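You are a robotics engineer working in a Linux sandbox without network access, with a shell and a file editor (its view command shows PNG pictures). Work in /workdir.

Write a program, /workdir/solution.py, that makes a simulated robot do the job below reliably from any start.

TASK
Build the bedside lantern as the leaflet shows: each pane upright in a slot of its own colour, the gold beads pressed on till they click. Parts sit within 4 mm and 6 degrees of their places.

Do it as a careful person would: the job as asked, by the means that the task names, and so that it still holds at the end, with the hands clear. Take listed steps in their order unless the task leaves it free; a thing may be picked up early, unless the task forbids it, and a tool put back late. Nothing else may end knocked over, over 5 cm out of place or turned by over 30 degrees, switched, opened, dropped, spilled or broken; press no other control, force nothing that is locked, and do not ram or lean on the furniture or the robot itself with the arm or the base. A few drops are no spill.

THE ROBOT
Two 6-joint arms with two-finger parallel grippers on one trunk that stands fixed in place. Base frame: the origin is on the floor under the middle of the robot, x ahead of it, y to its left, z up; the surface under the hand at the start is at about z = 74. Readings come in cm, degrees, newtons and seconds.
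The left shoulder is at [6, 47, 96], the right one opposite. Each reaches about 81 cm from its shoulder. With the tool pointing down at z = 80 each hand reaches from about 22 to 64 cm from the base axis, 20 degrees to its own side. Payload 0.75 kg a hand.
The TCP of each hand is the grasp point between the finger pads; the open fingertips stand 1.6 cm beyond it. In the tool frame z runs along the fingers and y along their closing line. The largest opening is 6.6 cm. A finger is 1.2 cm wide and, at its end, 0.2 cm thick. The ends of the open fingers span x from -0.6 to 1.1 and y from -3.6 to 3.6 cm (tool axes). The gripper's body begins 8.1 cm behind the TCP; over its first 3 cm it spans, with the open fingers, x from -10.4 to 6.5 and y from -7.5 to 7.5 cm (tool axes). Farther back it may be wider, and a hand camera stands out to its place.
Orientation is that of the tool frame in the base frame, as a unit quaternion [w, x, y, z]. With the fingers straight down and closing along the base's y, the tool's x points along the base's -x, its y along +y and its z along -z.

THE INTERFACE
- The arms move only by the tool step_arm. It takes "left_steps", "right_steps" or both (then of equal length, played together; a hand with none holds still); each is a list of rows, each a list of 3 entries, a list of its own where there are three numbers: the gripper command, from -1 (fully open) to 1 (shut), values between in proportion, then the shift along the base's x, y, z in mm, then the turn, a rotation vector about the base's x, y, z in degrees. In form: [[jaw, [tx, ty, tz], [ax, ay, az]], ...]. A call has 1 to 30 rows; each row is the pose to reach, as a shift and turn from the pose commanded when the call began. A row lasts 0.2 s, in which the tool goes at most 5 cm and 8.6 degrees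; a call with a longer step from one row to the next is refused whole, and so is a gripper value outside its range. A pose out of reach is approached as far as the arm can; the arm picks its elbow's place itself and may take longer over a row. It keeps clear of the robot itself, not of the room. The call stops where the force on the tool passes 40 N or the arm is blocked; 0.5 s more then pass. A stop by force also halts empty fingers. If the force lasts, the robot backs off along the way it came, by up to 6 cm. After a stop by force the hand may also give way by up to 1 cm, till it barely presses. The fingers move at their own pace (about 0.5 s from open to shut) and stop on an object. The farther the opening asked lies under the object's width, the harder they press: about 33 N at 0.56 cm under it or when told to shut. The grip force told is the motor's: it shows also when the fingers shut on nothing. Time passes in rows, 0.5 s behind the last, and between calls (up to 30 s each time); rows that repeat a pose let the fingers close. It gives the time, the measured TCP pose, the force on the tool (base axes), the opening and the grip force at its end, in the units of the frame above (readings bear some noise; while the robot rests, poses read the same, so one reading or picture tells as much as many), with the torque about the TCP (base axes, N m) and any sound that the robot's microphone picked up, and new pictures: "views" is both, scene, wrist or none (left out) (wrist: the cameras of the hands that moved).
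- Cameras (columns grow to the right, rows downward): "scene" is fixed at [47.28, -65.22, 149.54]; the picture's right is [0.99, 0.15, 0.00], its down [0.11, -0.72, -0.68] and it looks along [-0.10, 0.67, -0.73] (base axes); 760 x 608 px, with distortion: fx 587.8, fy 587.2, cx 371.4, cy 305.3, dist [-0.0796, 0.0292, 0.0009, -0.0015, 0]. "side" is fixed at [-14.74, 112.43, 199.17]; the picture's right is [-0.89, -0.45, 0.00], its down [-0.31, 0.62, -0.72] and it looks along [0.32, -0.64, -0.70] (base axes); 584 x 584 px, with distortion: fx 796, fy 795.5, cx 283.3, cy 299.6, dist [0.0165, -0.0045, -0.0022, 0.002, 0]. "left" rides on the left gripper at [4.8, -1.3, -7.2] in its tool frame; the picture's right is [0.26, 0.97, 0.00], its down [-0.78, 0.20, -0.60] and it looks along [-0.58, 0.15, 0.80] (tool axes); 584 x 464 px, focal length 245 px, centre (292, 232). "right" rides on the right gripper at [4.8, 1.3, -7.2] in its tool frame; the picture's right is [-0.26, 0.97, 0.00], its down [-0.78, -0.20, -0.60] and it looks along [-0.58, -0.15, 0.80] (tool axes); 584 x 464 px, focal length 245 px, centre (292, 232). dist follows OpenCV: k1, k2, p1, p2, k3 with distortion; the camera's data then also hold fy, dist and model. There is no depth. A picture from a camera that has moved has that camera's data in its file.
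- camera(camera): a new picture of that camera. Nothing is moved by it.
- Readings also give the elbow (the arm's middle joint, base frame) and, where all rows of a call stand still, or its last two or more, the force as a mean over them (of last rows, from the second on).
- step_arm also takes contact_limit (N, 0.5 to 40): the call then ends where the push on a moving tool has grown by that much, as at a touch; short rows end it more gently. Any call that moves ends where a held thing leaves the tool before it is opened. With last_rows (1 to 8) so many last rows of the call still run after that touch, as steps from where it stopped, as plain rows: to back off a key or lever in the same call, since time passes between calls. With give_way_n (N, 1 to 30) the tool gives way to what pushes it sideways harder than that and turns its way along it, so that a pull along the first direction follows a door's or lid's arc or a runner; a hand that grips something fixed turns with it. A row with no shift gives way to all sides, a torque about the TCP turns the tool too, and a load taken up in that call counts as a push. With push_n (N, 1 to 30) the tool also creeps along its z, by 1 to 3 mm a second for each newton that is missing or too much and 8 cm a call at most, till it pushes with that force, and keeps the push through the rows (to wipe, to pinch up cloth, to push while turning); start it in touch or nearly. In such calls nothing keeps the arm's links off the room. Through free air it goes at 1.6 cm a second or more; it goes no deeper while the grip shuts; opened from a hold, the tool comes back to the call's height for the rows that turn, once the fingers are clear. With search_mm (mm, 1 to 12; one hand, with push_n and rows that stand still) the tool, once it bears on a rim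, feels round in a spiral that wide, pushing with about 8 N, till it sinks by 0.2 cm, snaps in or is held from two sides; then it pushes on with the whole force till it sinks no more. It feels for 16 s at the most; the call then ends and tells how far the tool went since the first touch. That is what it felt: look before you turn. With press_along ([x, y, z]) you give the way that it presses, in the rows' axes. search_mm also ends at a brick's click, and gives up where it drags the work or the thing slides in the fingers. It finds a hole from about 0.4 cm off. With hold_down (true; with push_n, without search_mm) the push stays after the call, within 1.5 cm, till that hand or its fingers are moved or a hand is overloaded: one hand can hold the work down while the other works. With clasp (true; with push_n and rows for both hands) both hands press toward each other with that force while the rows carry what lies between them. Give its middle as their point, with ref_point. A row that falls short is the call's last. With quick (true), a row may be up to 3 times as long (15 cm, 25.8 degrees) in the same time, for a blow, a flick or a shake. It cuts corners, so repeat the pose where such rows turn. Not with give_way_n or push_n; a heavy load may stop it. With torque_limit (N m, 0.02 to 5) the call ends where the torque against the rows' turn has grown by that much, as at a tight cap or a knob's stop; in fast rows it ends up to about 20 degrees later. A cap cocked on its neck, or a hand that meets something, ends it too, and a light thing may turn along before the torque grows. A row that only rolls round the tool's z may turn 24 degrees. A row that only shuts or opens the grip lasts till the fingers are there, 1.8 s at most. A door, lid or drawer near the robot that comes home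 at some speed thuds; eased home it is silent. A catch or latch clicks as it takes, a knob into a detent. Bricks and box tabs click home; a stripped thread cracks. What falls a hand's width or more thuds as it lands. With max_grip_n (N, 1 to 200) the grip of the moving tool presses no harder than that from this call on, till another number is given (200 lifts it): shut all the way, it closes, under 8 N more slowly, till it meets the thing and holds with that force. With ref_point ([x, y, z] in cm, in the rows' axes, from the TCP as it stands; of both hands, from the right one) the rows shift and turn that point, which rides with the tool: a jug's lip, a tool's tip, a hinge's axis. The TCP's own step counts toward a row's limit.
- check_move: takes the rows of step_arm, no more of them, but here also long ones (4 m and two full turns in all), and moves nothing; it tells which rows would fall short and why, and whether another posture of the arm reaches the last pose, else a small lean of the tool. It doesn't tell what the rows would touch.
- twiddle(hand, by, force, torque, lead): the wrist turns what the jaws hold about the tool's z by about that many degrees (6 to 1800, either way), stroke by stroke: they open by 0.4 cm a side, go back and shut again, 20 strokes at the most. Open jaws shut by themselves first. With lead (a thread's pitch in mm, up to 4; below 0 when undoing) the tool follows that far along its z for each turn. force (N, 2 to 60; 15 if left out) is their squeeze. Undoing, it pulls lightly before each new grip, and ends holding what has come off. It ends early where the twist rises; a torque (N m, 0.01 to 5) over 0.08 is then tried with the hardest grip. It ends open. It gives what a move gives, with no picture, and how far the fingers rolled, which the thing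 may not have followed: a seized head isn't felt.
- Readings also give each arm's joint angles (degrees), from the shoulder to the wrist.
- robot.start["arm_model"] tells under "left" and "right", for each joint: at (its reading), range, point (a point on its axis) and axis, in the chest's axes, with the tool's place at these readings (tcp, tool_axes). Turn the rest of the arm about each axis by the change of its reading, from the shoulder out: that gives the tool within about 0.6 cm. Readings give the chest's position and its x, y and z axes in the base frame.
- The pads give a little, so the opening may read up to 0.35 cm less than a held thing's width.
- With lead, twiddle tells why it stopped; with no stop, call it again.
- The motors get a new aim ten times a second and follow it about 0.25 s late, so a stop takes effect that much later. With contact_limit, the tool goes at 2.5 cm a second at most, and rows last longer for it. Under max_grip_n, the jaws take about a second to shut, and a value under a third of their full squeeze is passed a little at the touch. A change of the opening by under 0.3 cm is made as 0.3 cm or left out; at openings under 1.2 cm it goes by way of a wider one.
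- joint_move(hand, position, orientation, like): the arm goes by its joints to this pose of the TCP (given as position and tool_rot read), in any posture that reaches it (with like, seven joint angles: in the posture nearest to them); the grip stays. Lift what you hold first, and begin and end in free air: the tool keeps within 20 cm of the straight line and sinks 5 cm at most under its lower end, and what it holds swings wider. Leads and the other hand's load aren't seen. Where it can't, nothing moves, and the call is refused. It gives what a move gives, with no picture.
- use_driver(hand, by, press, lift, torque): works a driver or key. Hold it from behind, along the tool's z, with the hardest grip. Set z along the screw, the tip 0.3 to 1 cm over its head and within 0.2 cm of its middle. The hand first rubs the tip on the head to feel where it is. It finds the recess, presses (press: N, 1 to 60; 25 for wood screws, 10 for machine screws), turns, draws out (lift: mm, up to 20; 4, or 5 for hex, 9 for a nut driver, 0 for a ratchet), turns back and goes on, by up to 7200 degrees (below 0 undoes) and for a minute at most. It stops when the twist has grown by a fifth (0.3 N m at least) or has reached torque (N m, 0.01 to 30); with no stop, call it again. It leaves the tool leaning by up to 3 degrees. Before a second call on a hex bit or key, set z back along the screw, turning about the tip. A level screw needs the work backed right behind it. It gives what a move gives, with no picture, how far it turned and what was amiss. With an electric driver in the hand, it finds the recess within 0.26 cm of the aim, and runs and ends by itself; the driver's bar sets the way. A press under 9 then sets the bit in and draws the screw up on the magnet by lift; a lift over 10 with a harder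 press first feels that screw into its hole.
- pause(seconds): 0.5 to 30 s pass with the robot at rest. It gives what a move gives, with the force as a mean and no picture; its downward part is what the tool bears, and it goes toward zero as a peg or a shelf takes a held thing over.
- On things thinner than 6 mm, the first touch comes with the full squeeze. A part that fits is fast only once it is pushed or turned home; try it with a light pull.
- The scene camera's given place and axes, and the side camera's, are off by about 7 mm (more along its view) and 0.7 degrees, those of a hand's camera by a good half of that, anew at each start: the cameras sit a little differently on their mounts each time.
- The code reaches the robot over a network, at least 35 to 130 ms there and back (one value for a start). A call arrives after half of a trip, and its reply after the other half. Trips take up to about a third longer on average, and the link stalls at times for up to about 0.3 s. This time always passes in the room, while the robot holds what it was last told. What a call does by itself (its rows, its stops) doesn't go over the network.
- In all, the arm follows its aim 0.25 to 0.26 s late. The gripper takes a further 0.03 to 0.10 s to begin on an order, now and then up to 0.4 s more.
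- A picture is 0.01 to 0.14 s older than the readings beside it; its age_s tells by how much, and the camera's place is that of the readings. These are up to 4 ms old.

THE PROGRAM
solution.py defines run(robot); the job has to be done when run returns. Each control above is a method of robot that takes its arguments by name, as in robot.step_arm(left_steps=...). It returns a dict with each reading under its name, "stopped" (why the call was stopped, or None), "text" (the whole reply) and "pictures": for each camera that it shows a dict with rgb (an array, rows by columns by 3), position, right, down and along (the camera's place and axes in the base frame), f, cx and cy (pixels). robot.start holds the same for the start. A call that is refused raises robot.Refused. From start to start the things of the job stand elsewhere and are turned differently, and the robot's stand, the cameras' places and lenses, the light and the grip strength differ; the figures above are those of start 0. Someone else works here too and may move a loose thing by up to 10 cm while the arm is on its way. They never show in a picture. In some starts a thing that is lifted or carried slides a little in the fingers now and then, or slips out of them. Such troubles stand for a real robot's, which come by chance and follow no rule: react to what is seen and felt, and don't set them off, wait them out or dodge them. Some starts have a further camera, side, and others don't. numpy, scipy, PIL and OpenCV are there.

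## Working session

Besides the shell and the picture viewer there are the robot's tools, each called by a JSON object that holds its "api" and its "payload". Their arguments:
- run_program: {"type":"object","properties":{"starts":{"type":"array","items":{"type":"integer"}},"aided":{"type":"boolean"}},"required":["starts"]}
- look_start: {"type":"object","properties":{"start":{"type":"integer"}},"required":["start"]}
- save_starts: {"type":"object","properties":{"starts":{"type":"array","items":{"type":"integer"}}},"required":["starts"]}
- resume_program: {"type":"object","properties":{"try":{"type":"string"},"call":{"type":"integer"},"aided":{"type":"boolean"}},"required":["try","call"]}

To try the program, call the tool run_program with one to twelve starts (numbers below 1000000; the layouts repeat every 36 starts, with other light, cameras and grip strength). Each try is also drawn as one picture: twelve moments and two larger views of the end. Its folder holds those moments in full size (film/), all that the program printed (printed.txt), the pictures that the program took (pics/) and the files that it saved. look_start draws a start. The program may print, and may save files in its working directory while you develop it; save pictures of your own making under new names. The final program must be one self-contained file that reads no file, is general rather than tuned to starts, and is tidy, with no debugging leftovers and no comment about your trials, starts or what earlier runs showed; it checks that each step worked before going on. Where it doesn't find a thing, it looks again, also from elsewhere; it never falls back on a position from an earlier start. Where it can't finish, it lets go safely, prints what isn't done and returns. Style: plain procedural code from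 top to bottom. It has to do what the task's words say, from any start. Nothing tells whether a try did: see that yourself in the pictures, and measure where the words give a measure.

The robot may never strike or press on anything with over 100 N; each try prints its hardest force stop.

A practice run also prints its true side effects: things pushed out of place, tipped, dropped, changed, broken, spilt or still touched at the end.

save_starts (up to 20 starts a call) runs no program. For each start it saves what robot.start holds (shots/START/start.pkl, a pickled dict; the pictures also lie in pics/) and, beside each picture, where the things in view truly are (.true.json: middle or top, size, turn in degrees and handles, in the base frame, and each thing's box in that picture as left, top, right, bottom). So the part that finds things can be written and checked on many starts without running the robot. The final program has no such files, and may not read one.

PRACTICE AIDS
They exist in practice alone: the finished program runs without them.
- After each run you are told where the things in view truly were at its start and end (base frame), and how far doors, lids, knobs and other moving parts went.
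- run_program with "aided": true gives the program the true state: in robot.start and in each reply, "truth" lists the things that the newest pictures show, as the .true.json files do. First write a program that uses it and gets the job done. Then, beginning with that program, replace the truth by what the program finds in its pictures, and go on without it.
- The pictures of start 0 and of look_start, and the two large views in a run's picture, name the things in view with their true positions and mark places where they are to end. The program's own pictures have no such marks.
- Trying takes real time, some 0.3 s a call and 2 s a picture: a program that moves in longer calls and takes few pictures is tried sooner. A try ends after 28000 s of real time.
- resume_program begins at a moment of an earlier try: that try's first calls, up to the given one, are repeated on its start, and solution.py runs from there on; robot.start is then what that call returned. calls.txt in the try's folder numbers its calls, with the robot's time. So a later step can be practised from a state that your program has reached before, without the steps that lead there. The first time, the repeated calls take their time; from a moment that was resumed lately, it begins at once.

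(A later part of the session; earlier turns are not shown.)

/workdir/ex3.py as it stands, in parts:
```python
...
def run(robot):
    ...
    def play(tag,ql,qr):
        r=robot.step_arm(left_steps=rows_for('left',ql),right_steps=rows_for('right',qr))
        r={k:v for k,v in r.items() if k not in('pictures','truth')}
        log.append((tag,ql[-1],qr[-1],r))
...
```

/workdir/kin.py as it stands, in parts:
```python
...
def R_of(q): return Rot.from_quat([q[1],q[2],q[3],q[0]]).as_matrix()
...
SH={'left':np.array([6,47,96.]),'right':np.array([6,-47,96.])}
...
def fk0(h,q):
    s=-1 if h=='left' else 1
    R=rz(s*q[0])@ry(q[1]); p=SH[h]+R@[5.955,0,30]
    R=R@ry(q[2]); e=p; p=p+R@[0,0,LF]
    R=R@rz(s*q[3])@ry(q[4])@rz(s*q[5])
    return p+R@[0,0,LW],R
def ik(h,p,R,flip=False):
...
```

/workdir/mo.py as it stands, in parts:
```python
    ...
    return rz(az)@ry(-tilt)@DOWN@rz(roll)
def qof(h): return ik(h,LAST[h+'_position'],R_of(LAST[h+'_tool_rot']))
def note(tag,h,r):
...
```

View /workdir/v/a.png

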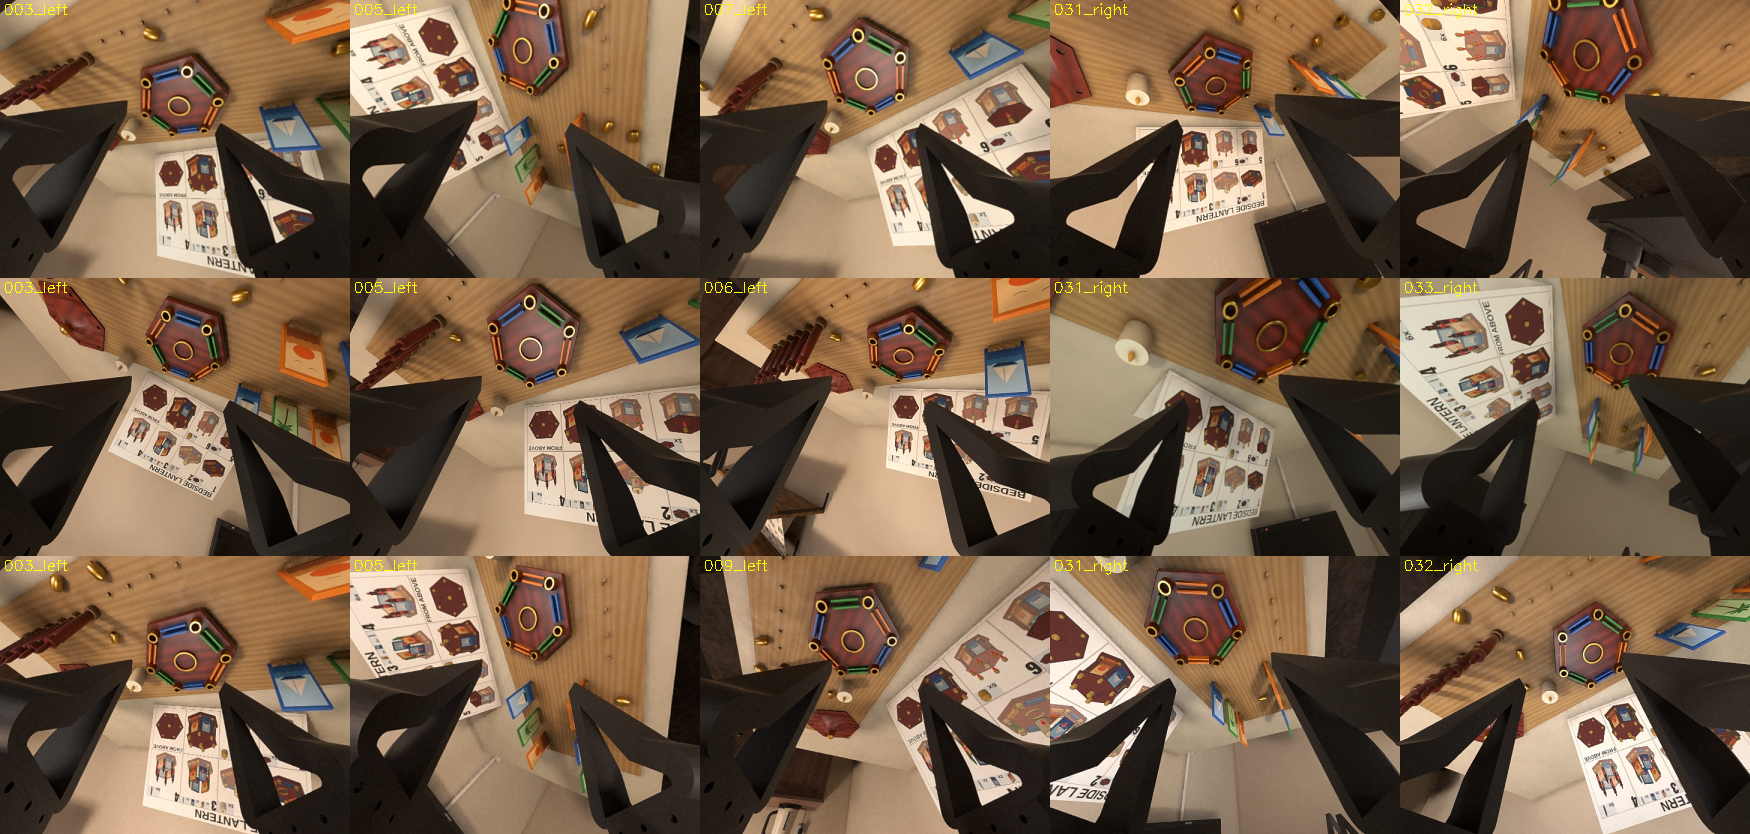

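```bash
mkdir -p /workdir/src; cd /workdir; cat > src/a_base.py <<'E'
import cv2
import numpy as np
from scipy.spatial import ConvexHull
from scipy.spatial.transform import Rotation

cv2.setNumThreads(1)

# ---------------------------------------------------------------- poses (4 x 4 matrices, cm)

UP = np.array([0.0, 0.0, 1.0])


def unit(v):
    return v / np.maximum(np.linalg.norm(v, axis=-1, keepdims=True), 1e-9)


def pose(axes, origin):
    T = np.eye(4)
    T[:3, :3], T[:3, 3] = axes, origin
    return T


def shift(x, y=None, z=0.0):
    return pose(np.eye(3), x if y is None else (x, y, z))


def turn(axis, degrees):
    i, j = {"x": (1, 2), "y": (2, 0), "z": (0, 1)}[axis]
    T = np.eye(4)
    T[i, i] = T[j, j] = np.cos(np.radians(degrees))
    T[j, i] = np.sin(np.radians(degrees))
    T[i, j] = -T[j, i]
    return T


def inverse(T):
    return pose(T[:3, :3].T, -T[:3, :3].T @ T[:3, 3])


def apply(T, points):
    return np.asarray(points, float) @ T[:3, :3].T + T[:3, 3]


def twist(v):
    """Pose from a shift (cm) and a rotation vector (degrees)."""
    return pose(cv2.Rodrigues(np.radians(np.array(v[3:], float)))[0], v[:3])


def untwist(T):
    return np.r_[T[:3, 3], Rotation.from_matrix(T[:3, :3]).as_rotvec(degrees=True)]


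def heading(v):
    return np.degrees(np.arctan2(v[1], v[0]))


def wrap(degrees, period=360.0):
    return (degrees + period / 2) % period - period / 2


def angle_between(a, b):
    return np.degrees(np.arccos(np.clip(unit(a) @ unit(b), -1, 1)))
E
cat > src/b_solid.py <<'E'


# ---------------------------------------------------------------- convex solids

def solid(points, colour, edges=True):
    """Convex hull of the points, with its planes and, if asked, the edges that pictures are matched to."""
    points = np.asarray(points, float)
    hull = ConvexHull(points)
    face = np.repeat(np.arange(len(hull.simplices)), 3)
    corner = np.tile(np.arange(3), len(hull.simplices))
    other = hull.neighbors.ravel()
    bend = np.sum(hull.equations[face, :3] * hull.equations[other, :3], axis=1)
    keep = (face < other) & (bend < 0.9999) & edges
    face, corner, other = face[keep], corner[keep], other[keep]
    ends = np.stack([hull.simplices[face, (corner + 1) % 3], hull.simplices[face, (corner + 2) % 3]], axis=1)
    middle = (points.min(0) + points.max(0)) / 2
    return {"points": points, "colour": np.array(colour, float), "planes": np.unique(hull.equations.round(5), axis=0),
            "ends": ends, "sides": np.stack([hull.equations[face], hull.equations[other]], axis=1),
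            "sharp": bend[keep] < 0.8, "middle": middle, "radius": np.linalg.norm(points - middle, axis=1).max()}


def lathe(profile, sides=24):
    """Points of a round body about z from (radius, height) pairs; with six sides the radius is that of the corners."""
    a = np.radians((np.arange(sides) + 0.5) * 360 / sides)
    grow = 1.0 if sides == 6 else 1 + (1 - np.cos(np.pi / sides)) * 2 / 3
    return np.concatenate([np.stack([r * grow * np.cos(a), r * grow * np.sin(a), np.full(sides, z)], 1)
                           for r, z in profile])


def box(xs, ys, zs):
    return np.array([(x, y, z) for x in xs for y in ys for z in zs], float)


def shape(solids):
    """Solids gathered into one body, with their edges in common arrays."""
    first = np.cumsum([0] + [len(s["points"]) for s in solids])
    body = {key: np.concatenate([s[key] for s in solids]) for key in ("points", "sides", "sharp")}
    body["ends"] = np.concatenate([s["ends"] + k for s, k in zip(solids, first)])
    body["owner"] = np.concatenate([np.full(len(s["ends"]), k) for k, s in enumerate(solids)])
    body["middles"] = np.array([s["middle"] for s in solids])
    body["radii"] = np.array([s["radius"] for s in solids])
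    body["solids"] = solids
    return body


def cast(bodies, eye, rays):
    """First hit of each unit ray on a list of (shape, pose): distance, body number, solid number and shaded colour."""
    near = np.full(len(rays), 1e-4)
    which, part = np.full(len(rays), -1), np.full(len(rays), -1)
    colour = np.full((len(rays), 3), (150.0, 125.0, 100.0))
    for b, (body, T) in enumerate(bodies):
        origin, local = apply(inverse(T), eye), rays @ T[:3, :3]
        to = body["middles"] - origin
        tangent = np.sum(to * to, axis=1) - body["radii"] ** 2
        inside = to @ local.T > np.where(tangent > 0, np.sqrt(np.abs(tangent)), -1e9)[:, None]
        for k in np.flatnonzero(inside.any(1)):
            planes, index = body["solids"][k]["planes"], np.flatnonzero(inside[k])
            gap = planes[:, :3] @ origin + planes[:, 3]
            front = gap > 0
            if not front.any():
                continue
            nearness = (planes[:, :3] / (-gap[:, None] + 1e-12)) @ local[index].T
            enter = nearness[front].min(0)
            hit = (enter > nearness[~front].max(0, initial=0)) & (enter > near[index])
            index = index[hit]
            rise = planes[front][nearness[front][:, hit].argmin(0), :3] @ T[2, :3]
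            near[index], which[index], part[index] = enter[hit], b, k
            colour[index] = body["solids"][k]["colour"] * (0.72 + 0.28 * rise[:, None])
    return 1 / near, which, part, colour
E
cat > geo.py <<'E'
# parametric geometry for development
G=dict(PR=9.8,PH=2.0,SC=8.2,SO=1.12,SI=0.72,SH=3.8,RL=2.4,RA=7.1,RI=0.3,RO=0.6,RH=3.3,RC=0.15,GO=2.45,GI=2.05,GH=2.6,
       BX0=-21,BX1=10,BY0=-42,BY1=42,
       TR=0.85,TH=12.0,TP=0.32,TP1=13.7,TP2=0.17,TT=14.2,HR=1.2,HH=1.6,
       NW=2.85,NT=0.25,NH=11.6,NB=0.35,KL=2.2,KT=0.65,KH=1.2,
       CR=1.9,CH=4.8,CF=0.4,
       FR=9.5,FH=0.5,FC=7.0,FD=1.6,FE=2.8,FK=1.1,FK1=5.2,FK2=0.7,FT=5.7,FO=0.45,FS=8.2,
       QR=0.9,QL=2.4,QT=1.7,QE=0.6,QH=0.38,GX=-16.5,GY0=-10,GD=4.4,GR=0.25,GZ=0.7)
WOOD,TABLE,RED,BRASS,DARK=(185,130,68),(200,170,130),(135,52,38),(205,145,45),(45,18,8)
COL={'blue':(70,105,165),'orange':(225,115,45),'green':(70,145,55)}
LIGHT={'blue':(165,175,190),'orange':(255,215,150),'green':(190,205,130)}
def plinth_shape(g):
    s=[solid(lathe([(g['PR'],0),(g['PR'],g['PH'])],6),RED),
       solid(lathe([(g['GO'],g['PH']),(g['GO'],g['GH'])],32),BRASS),
       solid(lathe([(g['GI'],g['GH']-.02),(g['GI'],g['GH']+.003)],32),RED)]
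    for k in range(6):
        at=turn('z',60*k+30)@shift(g['SC'],0)
        s+=[solid(apply(at,lathe([(g['SO'],g['PH']),(g['SO'],g['SH'])])),BRASS),
            solid(apply(at,lathe([(g['SI'],g['SH']-.02),(g['SI'],g['SH']+.003)])),DARK)]
        for side in(-1,1):
            cut=[(g['RI'],g['PH']),(g['RO'],g['PH']),(g['RO'],g['RH']),(g['RI']+g['RC'],g['RH']),(g['RI'],g['RH']-1.5*g['RC'])]
            s.append(solid(apply(turn('z',60*k),[(g['RA']+side*x,y,z) for x,z in cut for y in(-g['RL'],g['RL'])]),COL[['blue','orange','green'][k%3]]))
    return shape(s)
HOLD_POST=[(-13,-15-4.4*k) for k in range(6)]
HOLD_PANE=[(-9.7,18,'orange'),(-9.7,27,'blue'),(-9.7,36,'green'),(5.3,18,'blue'),(5.3,27,'green'),(5.3,36,'orange')]
def board_shape(g):
    B=(130,88,48)
    s=[solid(box((g['BX0'],g['BX1']),(g['BY0'],g['BY1']),(-.6,0)),WOOD)]
    for x,y in HOLD_POST: s.append(solid(apply(shift(x,y),lathe([(g['HR'],0),(g['HR'],g['HH'])],16)),B))
    for x,y,_ in HOLD_PANE: s.append(solid(box((x-g['KT'],x+g['KT']),(y-g['KL'],y+g['KL']),(0,g['KH'])),B))
    for k in range(6): s.append(solid(apply(shift(g['GX'],g['GY0']+k*g['GD']),lathe([(g['GR'],0),(g['GR'],g['GZ'])],8)),B))
    return shape(s)
def post_shape(g):
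    C=(120,42,30)
    return shape([solid(lathe([(g['TR'],0),(g['TR'],g['TH'])]),C),solid(lathe([(g['TP'],g['TH']),(g['TP'],g['TP1']),(g['TP2'],g['TT'])],16),C)])
def pane_shape(g,c):
    w,t,h,b=g['NW'],g['NT'],g['NH'],g['NB']
    return shape([solid(box((-t,t),(-w,w),(0,h)),COL[c]),solid(box((-t-.003,t+.003),(b-w,w-b),(3,h-b)),LIGHT[c])])
def candle_shape(g):
    return shape([solid(lathe([(g['CR'],0),(g['CR'],g['CH'])],32),(250,225,175)),solid(lathe([(.2,g['CH']),(g['CF'],g['CH']+.8),(.08,6.8)],12),(240,160,55))])
def roof_shape(g):
    C=(150,58,42)
    s=[solid(lathe([(g['FR'],0),(g['FR'],g['FH'])],6),C),solid(lathe([(g['FC'],g['FH']),(g['FD'],g['FE'])],6),C),
       solid(lathe([(g['FK'],g['FE']),(g['FK'],g['FK1']),(g['FK2'],g['FT'])]),BRASS)]
    for k in range(6): s.append(solid(apply(turn('z',60*k+30)@shift(g['FS'],0),lathe([(g['FO'],g['FH']-.02),(g['FO'],g['FH']+.003)],16)),DARK))
    return shape(s)
def bead_shape(g):
    return shape([solid(lathe([(g['QR'],0),(g['QR'],g['QT']),(g['QE'],g['QL'])]),(190,135,30)),solid(lathe([(g['QH'],-.003),(g['QH'],.02)],16),DARK)])
E
cat > src/c_edges.py <<'E'


# ---------------------------------------------------------------- edges in pictures

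def tint(rgb):
    """Colours as (brightness, redness, blueness) on a log scale, so that differences do not depend on the light."""
    v = np.log(np.asarray(rgb, np.float32) + 14)
    return np.stack([0.45 * v[..., 1], v[..., 0] - v[..., 1], v[..., 2] - v[..., 1]], axis=-1)


def prepare(picture):
    """A picture without lens distortion, with its pinhole data and its camera's stated pose."""
    rgb, f, centre = picture["rgb"], picture["f"], np.array([picture["cx"], picture["cy"]])
    if "dist" in picture:
        lens = np.array([[f, 0, centre[0]], [0, picture.get("fy", f), centre[1]], [0, 0, 1]])
        pinhole = np.array([[f, 0, centre[0]], [0, f, centre[1]], [0, 0, 1]])
        rgb = cv2.undistort(rgb, lens, np.array(picture["dist"], float), None, pinhole)
    rgb = cv2.GaussianBlur(rgb.astype(np.float32), (0, 0), 0.55)
    axes = Rotation.from_matrix(np.array([picture["right"], picture["down"], picture["along"]]).T).as_matrix()
    return {"rgb": rgb, "tint": tint(rgb), "f": f, "centre": centre - 0.5, "size": np.array(rgb.shape[1::-1]),
            "stated": pose(axes, picture["position"])}


def project(view, camera, points):
    p = apply(inverse(camera), points)
    return view["centre"] + view["f"] * p[..., :2] / np.maximum(p[..., 2:], 0.05), p[..., 2]


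def rays_through(view, camera, pixels):
    flat = (pixels - view["centre"]) / view["f"]
    return unit(np.c_[flat, np.ones(len(flat))] @ camera[:3, :3].T)


def in_picture(view, pixels, border=3):
    return np.all((pixels > border) & (pixels < view["size"] - 1 - border), axis=-1)


def look_up(image, pixels):
    flat = np.ascontiguousarray(pixels.reshape(len(pixels), -1, 2), np.float32)
    return cv2.remap(image, flat, None, cv2.INTER_LINEAR, borderMode=cv2.BORDER_REPLICATE).reshape(*pixels.shape[:-1], -1)


def edge_samples(view, camera, bodies, wanted, spacing=4.0, most=400):
    """Points on the visible edges of the wanted bodies, each with the colours expected on its two sides."""
    eye, found = camera[:3, 3], []
    for b in wanted:
        body, T = bodies[b]
        facing = body["sides"] @ np.r_[apply(inverse(T), eye), 1] > 0
        edge = np.flatnonzero(np.where(body["sharp"], facing.any(1), facing[:, 0] != facing[:, 1]))
        a, z = apply(T, body["points"])[body["ends"][edge].T]
        count = np.ceil(np.linalg.norm(z - a, axis=1) / 0.15).astype(int)
        i = np.repeat(np.arange(len(edge)), count)
        along = (np.arange(len(i)) - np.repeat(np.cumsum(count) - count, count) + 0.5) / count[i]
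        step = ((z - a) / count[:, None])[i]
        points = a[i] + (z - a)[i] * along[:, None]
        pixels, depth = project(view, camera, points)
        tangent = (project(view, camera, points + 0.01 * step)[0] - pixels) * 100
        length = np.cumsum(np.linalg.norm(tangent, axis=1) * (in_picture(view, pixels) & (depth > 2)))
        if len(length) and length[-1] > 0:
            k = np.flatnonzero(np.diff(np.floor(length / max(spacing, length[-1] / most)), prepend=0))
            found.append((np.full(len(k), b), body["owner"][edge[i[k]]], edge[i[k]], along[k], points[k], step[k],
                          pixels[k], unit(tangent[k, ::-1] * [1, -1])))
    if not sum(len(f[0]) for f in found):
        return None
    s = dict(zip(("body", "part", "edge", "along", "point", "step", "pixel", "normal"), map(np.concatenate, zip(*found))))
    beside = np.concatenate([s["pixel"] - 0.9 * s["normal"], s["pixel"] + 0.9 * s["normal"]])
    distance, which, part, colour = (v.reshape(2, len(s["body"]), -1) for v in
                                     cast(bodies, eye, rays_through(view, camera, beside)))
    own = (which[..., 0] == s["body"]) & (part[..., 0] == s["part"])
    clear = own | (distance[..., 0] > np.linalg.norm(s["point"] - eye, axis=1) - 0.4)
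    s["contrast"] = tint(colour[1]) - tint(colour[0])
    s["inner"] = np.where(own[0], -1.0, 1.0)
    s["colour"] = tint(np.where(own[0][:, None], colour[0], colour[1]))
    keep = own.any(0) & clear.all(0) & (np.linalg.norm(s["contrast"], axis=1) > 0.1)
    return {key: v[keep] for key, v in s.items()} if keep.sum() > 3 else None


def likeness(seen, expected):
    """0 to 1: how much a change of colour across an edge is like the expected one."""
    size, due = np.linalg.norm(seen, axis=-1), np.linalg.norm(expected, axis=-1)
    cos = np.maximum(np.sum(seen * expected, axis=-1) / (size * due + 1e-6), 0)
    return cos ** 2 * np.minimum(size / (0.06 + 0.35 * due), 1) ** 2


def edge_candidates(view, s, reach):
    """For each sample, the offsets (pixels along its normal) of the picture's edges nearby, and their likeness."""
    d = np.arange(-reach - 1.5, reach + 1.6, 0.5)
    line = s["pixel"][:, None] + d[None, :, None] * s["normal"][:, None]
    aside = 0.8 * s["normal"][:, None, ::-1] * [1, -1]
    rgb = (look_up(view["rgb"], line + aside) + look_up(view["rgb"], line - aside)) / 2
    slope = np.linalg.norm(rgb[:, 2:] - rgb[:, :-2], axis=2)
    before, peak, after = slope[:, 1:-3], slope[:, 2:-2], slope[:, 3:-1]
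    colours = tint(rgb)
    weight = likeness(colours[:, 6:] - colours[:, :-6], s["contrast"][:, None]) * (peak >= before) * (peak > after)
    weight *= in_picture(view, line[:, 3:-3], 1)
    offset = d[3:-3] + np.clip(0.25 * (after - before) / (2 * peak - before - after + 1e-6), -0.25, 0.25)
    best = np.argsort(-weight, axis=1)[:, :6]
    return np.take_along_axis(offset, best, 1), np.take_along_axis(weight, best, 1)


def edge_scores(view, s, pixels, normals, width):
    """Mean likeness of the picture's edges to the samples, for many trial placings (first axis) of them."""
    key = ("smooth", width)
    if key not in view:
        view[key] = cv2.GaussianBlur(view["tint"], (0, 0), 0.5 * width)
    seen = look_up(view[key], pixels + width * normals) - look_up(view[key], pixels - width * normals)
    return np.mean(likeness(seen, s["contrast"]) * in_picture(view, pixels), axis=1)
E
cat > dev.py <<'E'
import pickle,glob,sys,time,json
for _f in ('src/a_base.py','src/b_solid.py','src/c_edges.py','geo.py'): exec(open('/workdir/'+_f).read())
np.set_printoptions(linewidth=200,suppress=True,precision=2)
def draw(view,s,scale=2,off=None,w=None):
    im=cv2.resize(np.clip(255*(view['rgb']/255)**.8,0,255).astype(np.uint8)[...,::-1],None,fx=scale,fy=scale,interpolation=cv2.INTER_CUBIC).copy()
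    if s is None: return im
    for i,(p,n) in enumerate(zip(s['pixel'],s['normal'])):
        t=np.array([n[1],-n[0]])*.8
        c=(0,255,0) if w is None or w[i]>.3 else (255,0,255)
        cv2.line(im,tuple((((p-t+.5)*scale-.5)*16).astype(int)),tuple((((p+t+.5)*scale-.5)*16).astype(int)),c,1,cv2.LINE_AA,4)
    return im
def jac(view,cam,s,T):
    p=apply(inverse(cam),s['point'])
    g=np.c_[s['normal'],-np.sum(s['normal']*p[:,:2],1)/p[:,2]]*(view['f']/p[:,2:])@cam[:3,:3].T
    return np.c_[g@T[:3,:3],np.cross(s['point']-T[:3,3],g)@T[:3,:3]*np.pi/180],g
def em(J,off,w,prior,x0,sig):
    x=np.zeros(J.shape[1])
    for sg in sig:
        r=off-(J@x)[:,None]
        k=w*np.exp(-.5*(r/sg)**2); tot=k.sum(1)
        W=tot/(tot+.15); m=(k*off).sum(1)/(tot+1e-9)
        A=(J*W[:,None]).T@J/max(sg,1)**2
        x=np.linalg.solve(A+prior,J.T@(W*m)/max(sg,1)**2+prior@x0)
    return x,W,m-J@x
def fitcam(view,cam,bodies,wanted,search=True):
    if search:
      for span,step,wd in((7,.7,2.5),(1,.35,1.5)):
        s=edge_samples(view,cam,bodies,wanted,6,120)
        g=np.arange(-span,span+.01,step)
        H=[twist([0,0,0,a,b,c]) for a in g for b in g for c in np.arange(-span,span+.01,step*3)]
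        px=np.array([project(view,cam@h,s['point'])[0] for h in H])
        sc=edge_scores(view,s,px,s['normal'][None],wd); cam=cam@H[sc.argmax()]
    for reach,sig in((8,[4,3,3,2,2,1.5,1.5]),(4,[2,1.5,1,1,.8,.8]),(3,[1,.8,.7,.7,.7])):
        s=edge_samples(view,cam,bodies,wanted,3,800)
        off,w=edge_candidates(view,s,reach)
        x,W,r=em(-jac(view,cam,s,cam)[0],off,w,np.eye(6)*.1,np.zeros(6),sig)
        cam=cam@twist(x)
    return cam,s,W,r
def truth_bodies(tr,g=G):
    P=[t for t in tr if t['name']=='lantern plinth'][0]
    posts=[t for t in tr if t['name']=='lantern post']; panes=[t for t in tr if 'pane' in t['name']]
    A=np.array(HOLD_POST+[(x,y) for x,y,_ in HOLD_PANE])
    order=[0,1,2,3,4,5]+[8,7,6,10,9,11]
    Bp=np.array([t['centre'][:2] for t in posts+panes]); A=A[order]
    a0,b0=A.mean(0),Bp.mean(0); H=(A-a0).T@(Bp-b0); yaw=np.degrees(np.arctan2(H[0,1]-H[1,0],H[0,0]+H[1,1]))
    B=shift(b0[0],b0[1],74.6)@turn('z',yaw)@shift(-a0[0],-a0[1])
    out={'plinth':(plinth_shape(g),shift(P['centre'][0],P['centre'][1],74.6)@turn('z',P['yaw']+90)),'board':(board_shape(g),B)}
    ps=post_shape(g)
    for k,(x,y) in enumerate(HOLD_POST): out['post%d'%k]=(ps,B@shift(x,y))
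    for k,(x,y,c) in enumerate(HOLD_PANE): out['pane%d'%k]=(pane_shape(g,c),B@shift(x,y,5.8)@turn('y',g.get('LEAN',0))@shift(0,0,-5.8))
    for t in tr:
        c=t['centre']
        if 'candle' in t['name']: out['candle']=(candle_shape(g),shift(c[0],c[1],t['foot_top_z'][0]))
        if 'roof' in t['name']: out['roof']=(roof_shape(g),shift(c[0],c[1],t['foot_top_z'][0])@turn('z',t['yaw']+90))
    out['table']=(shape([solid(box((-24,40),(-55,55),(-3,-.6)),TABLE,False)]),B)
    return out
E
cat > t1.py <<'E'
from dev import *
log=pickle.load(open('runs/008_start0/log.pkl','rb'))
bd=truth_bodies(log[0][3]['truth']); bodies=list(bd.values())
ims=[]
for tag,h,cmd,r in log:
    if tag=='cal' and r.get('pictures'):
        v=prepare(r['pictures'][h]); t=time.time()
        cam,s,W,res=fitcam(v,v['stated'],bodies,[0])
        print(h,untwist(inverse(v['stated'])@cam),W.mean(),time.time()-t)
        s=edge_samples(v,cam,bodies,range(len(bodies)-1),3,800)
        ims.append(draw(v,s,3)[:900][::-1,::-1])
        if len(ims)==2: break
cv2.imwrite('v/a.png',np.vstack(ims))
E
python3 t1.py
```

```text
left [ 1.63  0.1  -1.76  0.55 -0.88 -2.38] 0.37541350606340645 0.13988137245178223
left [ 0.21  1.4  -0.74  0.05  1.54 -1.04] 0.44053697468621617 0.12639141082763672
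```

View /workdir/v/a.png

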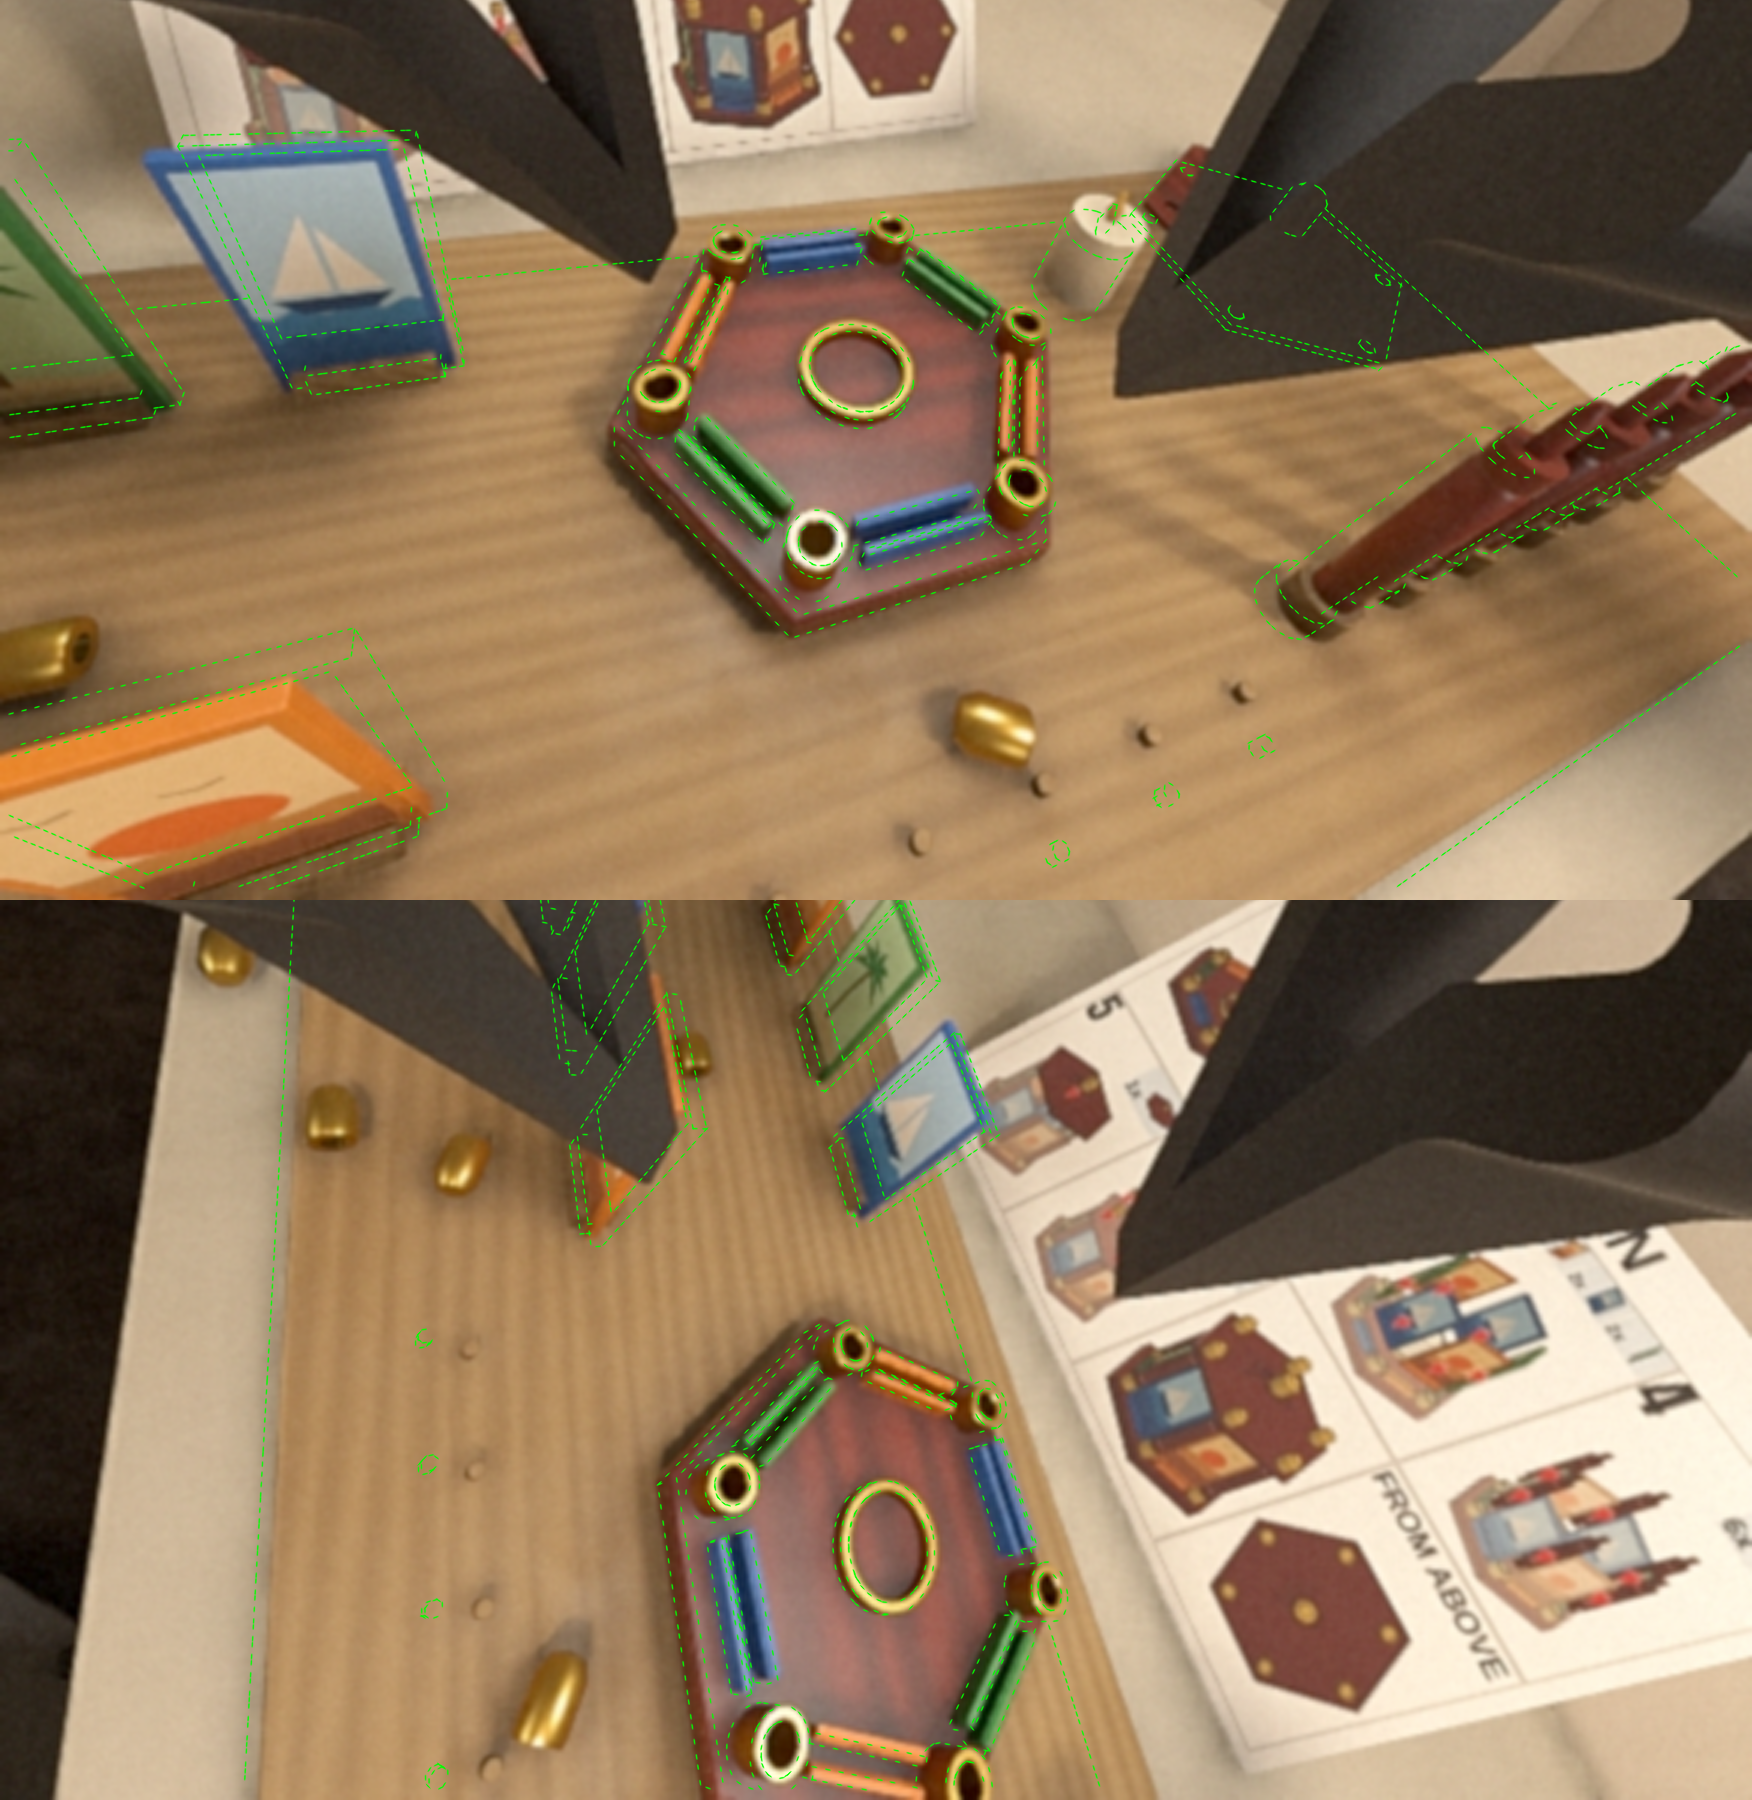

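```bash
cd /workdir; python3 - <<'E'
s=open('geo.py').read()
s=s.replace("BX0=-21,BX1=10","BX0=-21,BX1=12").replace("GX=-16.5,GY0=-10,GD=4.4","GX=-15,GY0=-10,GD=4.0").replace("TR=0.85,","TF=0.62,TG=1.8,TR=0.85,")
s=s.replace("solid(lathe([(g['TR'],0),(g['TR'],g['TH'])]),C),","solid(lathe([(g['TF'],0),(g['TF'],g['TG'])]),C),solid(lathe([(g['TR'],g['TG']),(g['TR'],g['TH'])]),C),")
s=s.replace("NW=2.85,","LEAN=2.0,PX=0.0,NW=2.85,").replace("CH=4.8","CH=5.1")
s+="\nimport os\nif os.path.exists('/workdir/G.json'): G.update(json.load(open('/workdir/G.json')))\n"
open('geo.py','w').write(s)
E
cat >> dev.py <<'E'
def fingermask(v):
    r=v['rgb']; m=((r.max(2)<75)&(r.max(2)-r.min(2)<22)).astype(np.uint8)
    m=cv2.morphologyEx(m,cv2.MORPH_OPEN,np.ones((9,9),np.uint8))
    return cv2.dilate(m,np.ones((9,9),np.uint8))
def sub(s,k): return {a:b[k] for a,b in s.items()}
def geofit(items,make,keys,rounds,G):
    """items: dicts v,cam,key ; make(key,g)->list of bodies"""
    for reach,sig in rounds:
        cache={}
        for it in items:
            if it['key'] not in cache:
                b0=make(it['key'],G); ds=[]
                for k in keys:
                    g=dict(G); g[k]+=1e-3
                    ds.append([(apply(T,b['points'])-apply(T0,a['points']))/1e-3 for (b,T),(a,T0) in zip(make(it['key'],g),b0)])
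                cache[it['key']]=b0,[np.array([d[i] for d in ds]) for i in range(len(b0))]
            b0,ds=cache[it['key']]; v=it['v']
            s=edge_samples(v,it['cam'],b0,it.get('wanted',range(len(b0)-1)),3,600)
            if 'mask' in it: px=s['pixel'].round().astype(int); s=sub(s,it['mask'][px[:,1],px[:,0]]==0)
            off,w=edge_candidates(v,s,reach); Jc,g=jac(v,it['cam'],s,it['cam'])
            Jg=np.zeros((len(g),len(keys)))
            for b in np.unique(s['body']):
                m=s['body']==b; e=b0[b][0]['ends'][s['edge'][m]]; t=s['along'][m][None,:,None]
                Jg[m]=np.einsum('knj,nj->nk',ds[b][:,e[:,0]]*(1-t)+ds[b][:,e[:,1]]*t,g[m])
            it.update(s=s,off=off,w=w,Jc=-Jc,Jg=Jg,x=np.zeros(6))
        y=np.zeros(len(keys))
        for sg in sig:
            A=np.eye(len(keys))*30; b=np.zeros(len(keys))
            for it in items:
                r=it['off']-(it['Jc']@it['x']+it['Jg']@y)[:,None]
                k=it['w']*np.exp(-.5*(r/sg)**2); tot=k.sum(1); W=tot/(tot+.15); m=(k*it['off']).sum(1)/(tot+1e-9)
                Jc,Jg=it['Jc'],it['Jg']; Ai=np.linalg.inv((Jc*W[:,None]).T@Jc+np.eye(6)*.5); B=(Jc*W[:,None]).T@Jg; bc=Jc.T@(W*m)
                A+=(Jg*W[:,None]).T@Jg-B.T@Ai@B; b+=Jg.T@(W*m)-B.T@Ai@bc; it['t']=Ai,B,bc; it['W']=W; it['r']=m-Jc@it['x']-Jg@y
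            y=np.linalg.solve(A,b)
            for it in items: Ai,B,bc=it['t']; it['x']=Ai@(bc-B@y)
        for it in items: it['cam']=it['cam']@twist(it['x'])
        for k,d in zip(keys,y): G[k]=round(G[k]+d,3)
        print('W %.3f rms %.3f'%(np.mean([it['W'].mean() for it in items]),np.sqrt(np.mean([np.average(it['r']**2,weights=it['W']) for it in items]))))
    print({k:float(G[k]) for k in keys})
E
cat > t2.py <<'E'
from dev import *
items=[];TR={}
for st in(0,4,14):
    log=pickle.load(open(f'runs/008_start{st}/log.pkl','rb')); TR[st]=log[0][3]['truth']
    bodies=list(truth_bodies(TR[st]).values())
    for tag,h,cmd,r in log:
        if tag=='cal' and r.get('pictures'):
            v=prepare(r['pictures'][h]); cam,s,W,res=fitcam(v,v['stated'],bodies,[0])
            v={k:x for k,x in v.items() if k in('rgb','f','centre','size','stated')}
            items.append(dict(v=v,cam=cam,key=st,mask=fingermask(v),h=h,r={k:x for k,x in r.items() if k not in('pictures','truth')},cmd=cmd[h]))
make=lambda k,g:list(truth_bodies(TR[k],g).values())
keys='PR PH SC SO SI SH RL RA RI RO RH RC GO GI GH BX0 BX1 BY0 BY1 TR TH TT HR HH NW NT NH NB KL KT KH LEAN CR CH FR FH GX GY0 GD'.split()
geofit(items,make,keys,[(12,[6,5,4,3,3,2,2]),(10,[5,4,3,3,2,2]),(8,[4,3,2,2,1.5,1.5]),(5,[2,2,1.5,1,1,1]),(3,[1,1,.8,.8,.7,.7])],G)
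json.dump({k:float(x) for k,x in G.items()},open('G.json','w'))
pickle.dump([{k:it[k] for k in('cam','key','h','r','cmd')}|{'stated':it['v']['stated'],'W':it['W'].mean()} for it in items],open('cams.pkl','wb'))
cv2.imwrite('v/a.png',np.vstack([draw(it['v'],it['s'],3,w=it['W'])[:800][::-1,::-1] for it in (items[0],items[17])]))
E
time python3 t2.py
```

```text
W 0.612 rms 0.952
W 0.680 rms 0.789
W 0.669 rms 0.589
W 0.650 rms 0.443
W 0.623 rms 0.359
{'PR': 9.681, 'PH': 2.039, 'SC': 7.793, 'SO': 0.937, 'SI': 0.613, 'SH': 3.757, 'RL': 2.292, 'RA': 6.749, 'RI': 0.29, 'RO': 0.694, 'RH': 3.173, 'RC': 0.059, 'GO': 2.325, 'GI': 1.978, 'GH': 2.747, 'BX0': -19.961, 'BX1': 12.885, 'BY0': -41.808, 'BY1': 41.839, 'TR': 0.822, 'TH': 11.783, 'TT': 12.548, 'HR': 1.176, 'HH': 1.677, 'NW': 2.815, 'NT': 0.261, 'NH': 11.553, 'NB': 0.361, 'KL': 2.283, 'KT': 0.633, 'KH': 3.879, 'LEAN': -2.451, 'CR': 1.895, 'CH': 4.97, 'FR': 9.571, 'FH': 0.529, 'GX': -14.189, 'GY0': -9.612, 'GD': 4.189}
real	0m40.084s
user	0m40.582s
sys	0m1.057s
```

View /workdir/v/a.png

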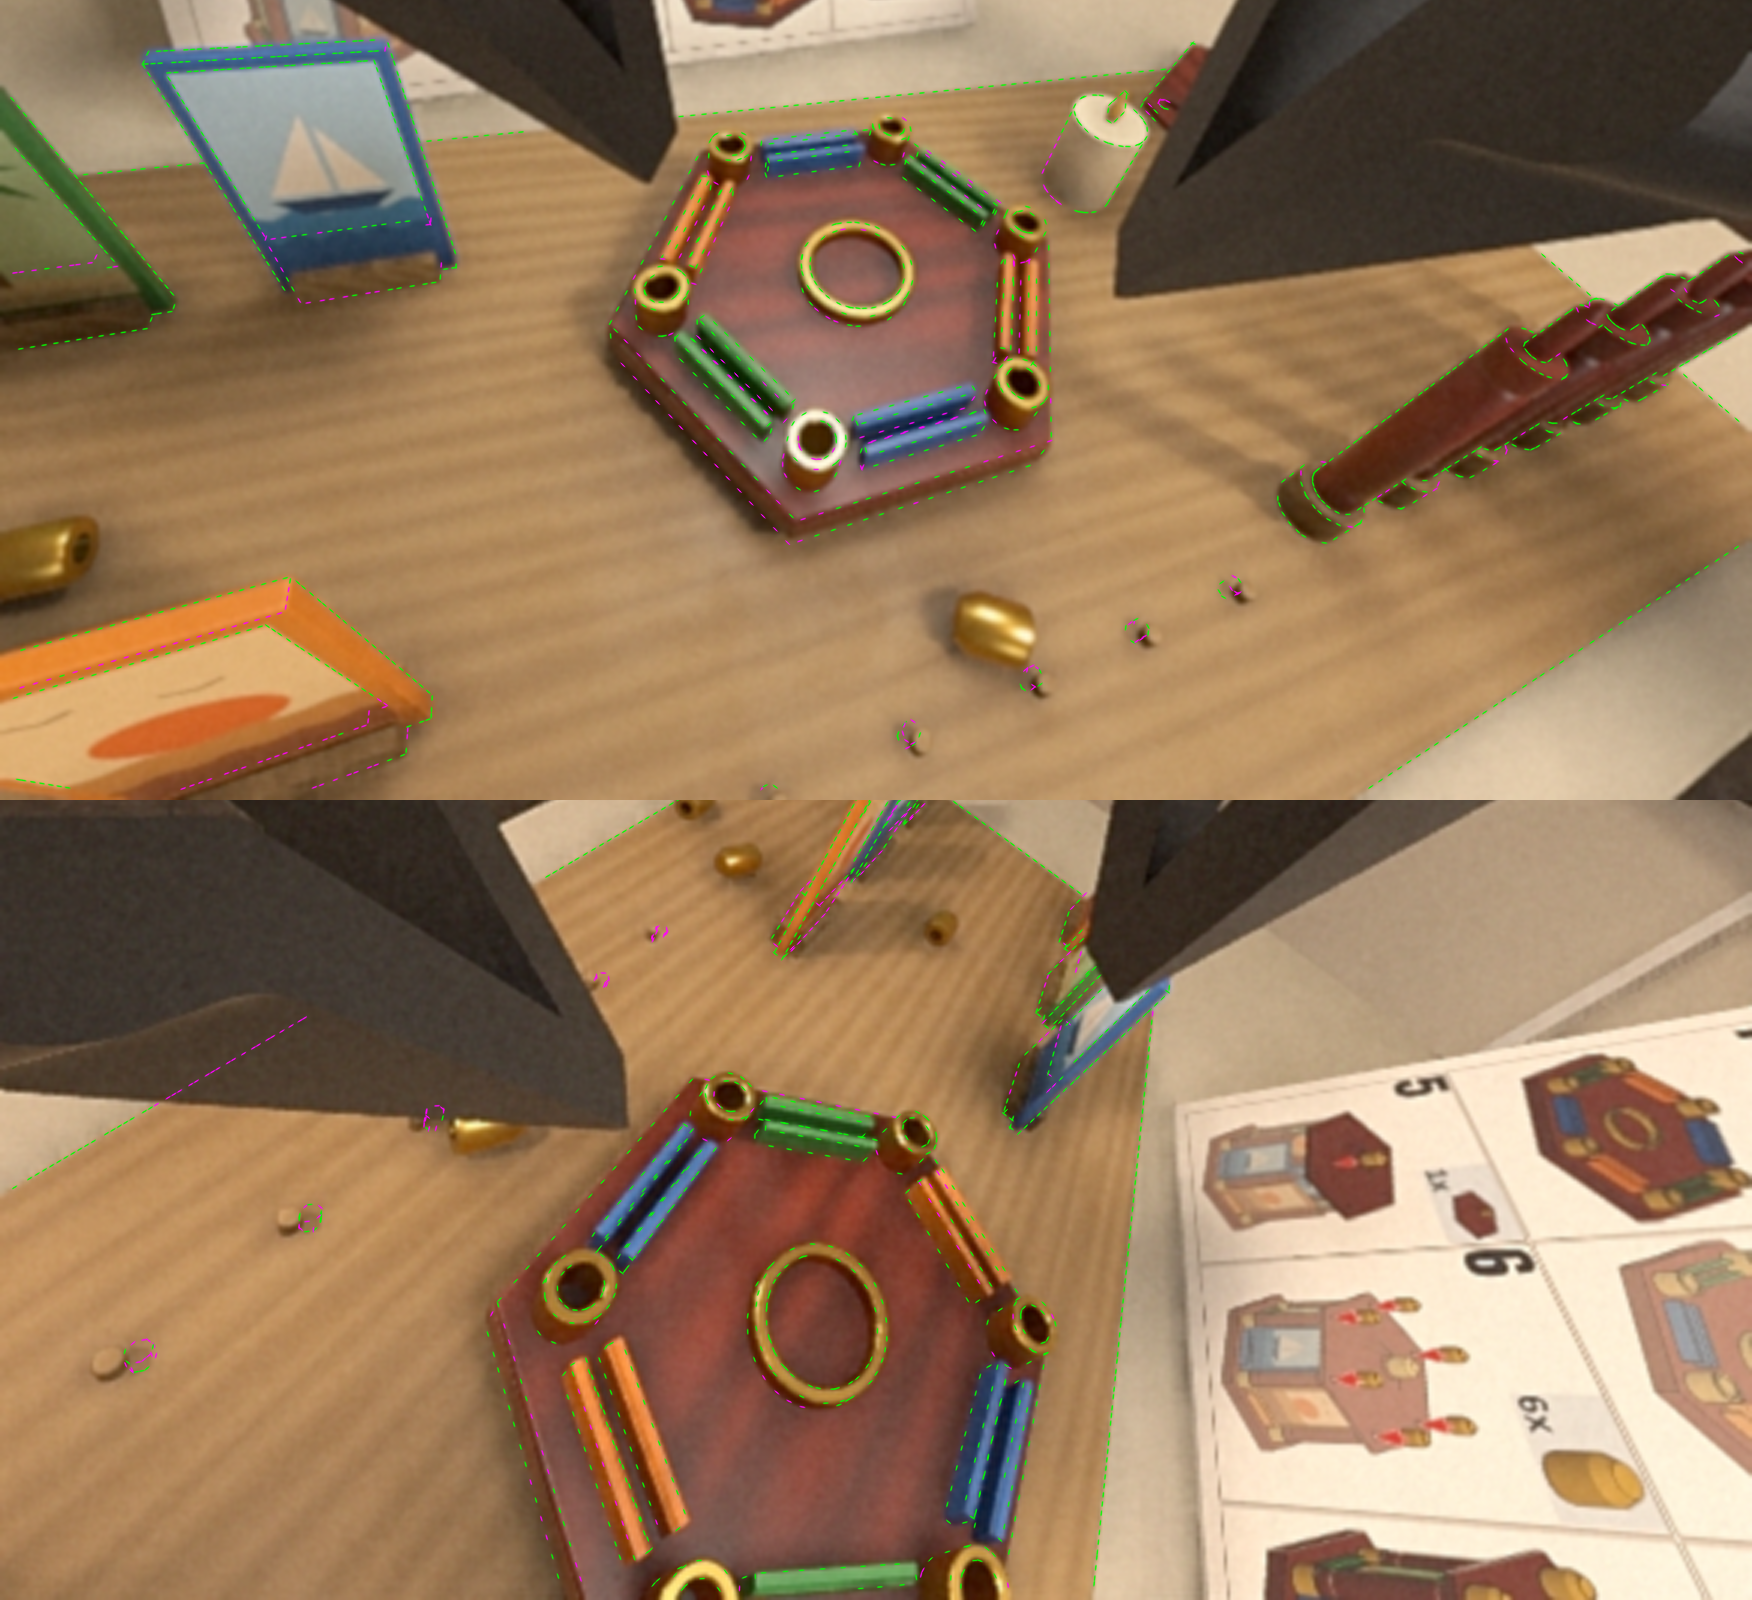

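```bash
cd /workdir; cat > t3.py <<'E'
from dev import *
import kin
from scipy.optimize import least_squares
C=pickle.load(open('cams.pkl','rb'))
def FK(h,q): p,R=kin.fk0(h,q); return pose(R,p)
for st in(0,4,14):
  for h in('left','right'):
    D=[c for c in C if c['key']==st and c['h']==h and c['W']>.45]
    Q=[kin.ik(h,c['r'][h+'_position'],kin.R_of(c['r'][h+'_tool_rot'])) for c in D]
    M=[inverse(FK(h,q))@c['stated'] for q,c in zip(Q,D)]
    M0=M[0]@twist(np.mean([untwist(inverse(M[0])@m) for m in M],0))
    tools=[c['stated']@inverse(M0) for c in D]; Q=[kin.ik(h,T[:3,3],T[:3,:3]) for T in tools]
    true=[c['cam']@inverse(M0) for c in D]
    if st==0:
        for q,T,U,c in zip(Q,tools,true,D): print(q.round(0),'dp',U[:3,3]-T[:3,3],'dq',kin.ik(h,U[:3,3],U[:3,:3])-q,'off',c['cmd']-q)
    def res(x):
        return np.concatenate([untwist(inverse(FK(h,q+x[:6])@twist(x[6:12]))@U) for q,U in zip(Q,true)]+[x*.05])
    o=least_squares(res,np.zeros(12)); print(st,h,len(D),o.x,'rms',o.fun[:-12].reshape(-1,6).std(0))
E
python3 t3.py
```

```text
Traceback (most recent call last):
  File "/workdir/t3.py", line 9, in <module>
    Q=[kin.ik(h,c['r'][h+'_position'],kin.R_of(c['r'][h+'_tool_rot'])) for c in D]
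                ~~~~~~^^^^^^^^^^^^^^^
IndexError: only integers, slices (`:`), ellipsis (`...`), numpy.newaxis (`None`) and integer or boolean arrays are valid indices
```

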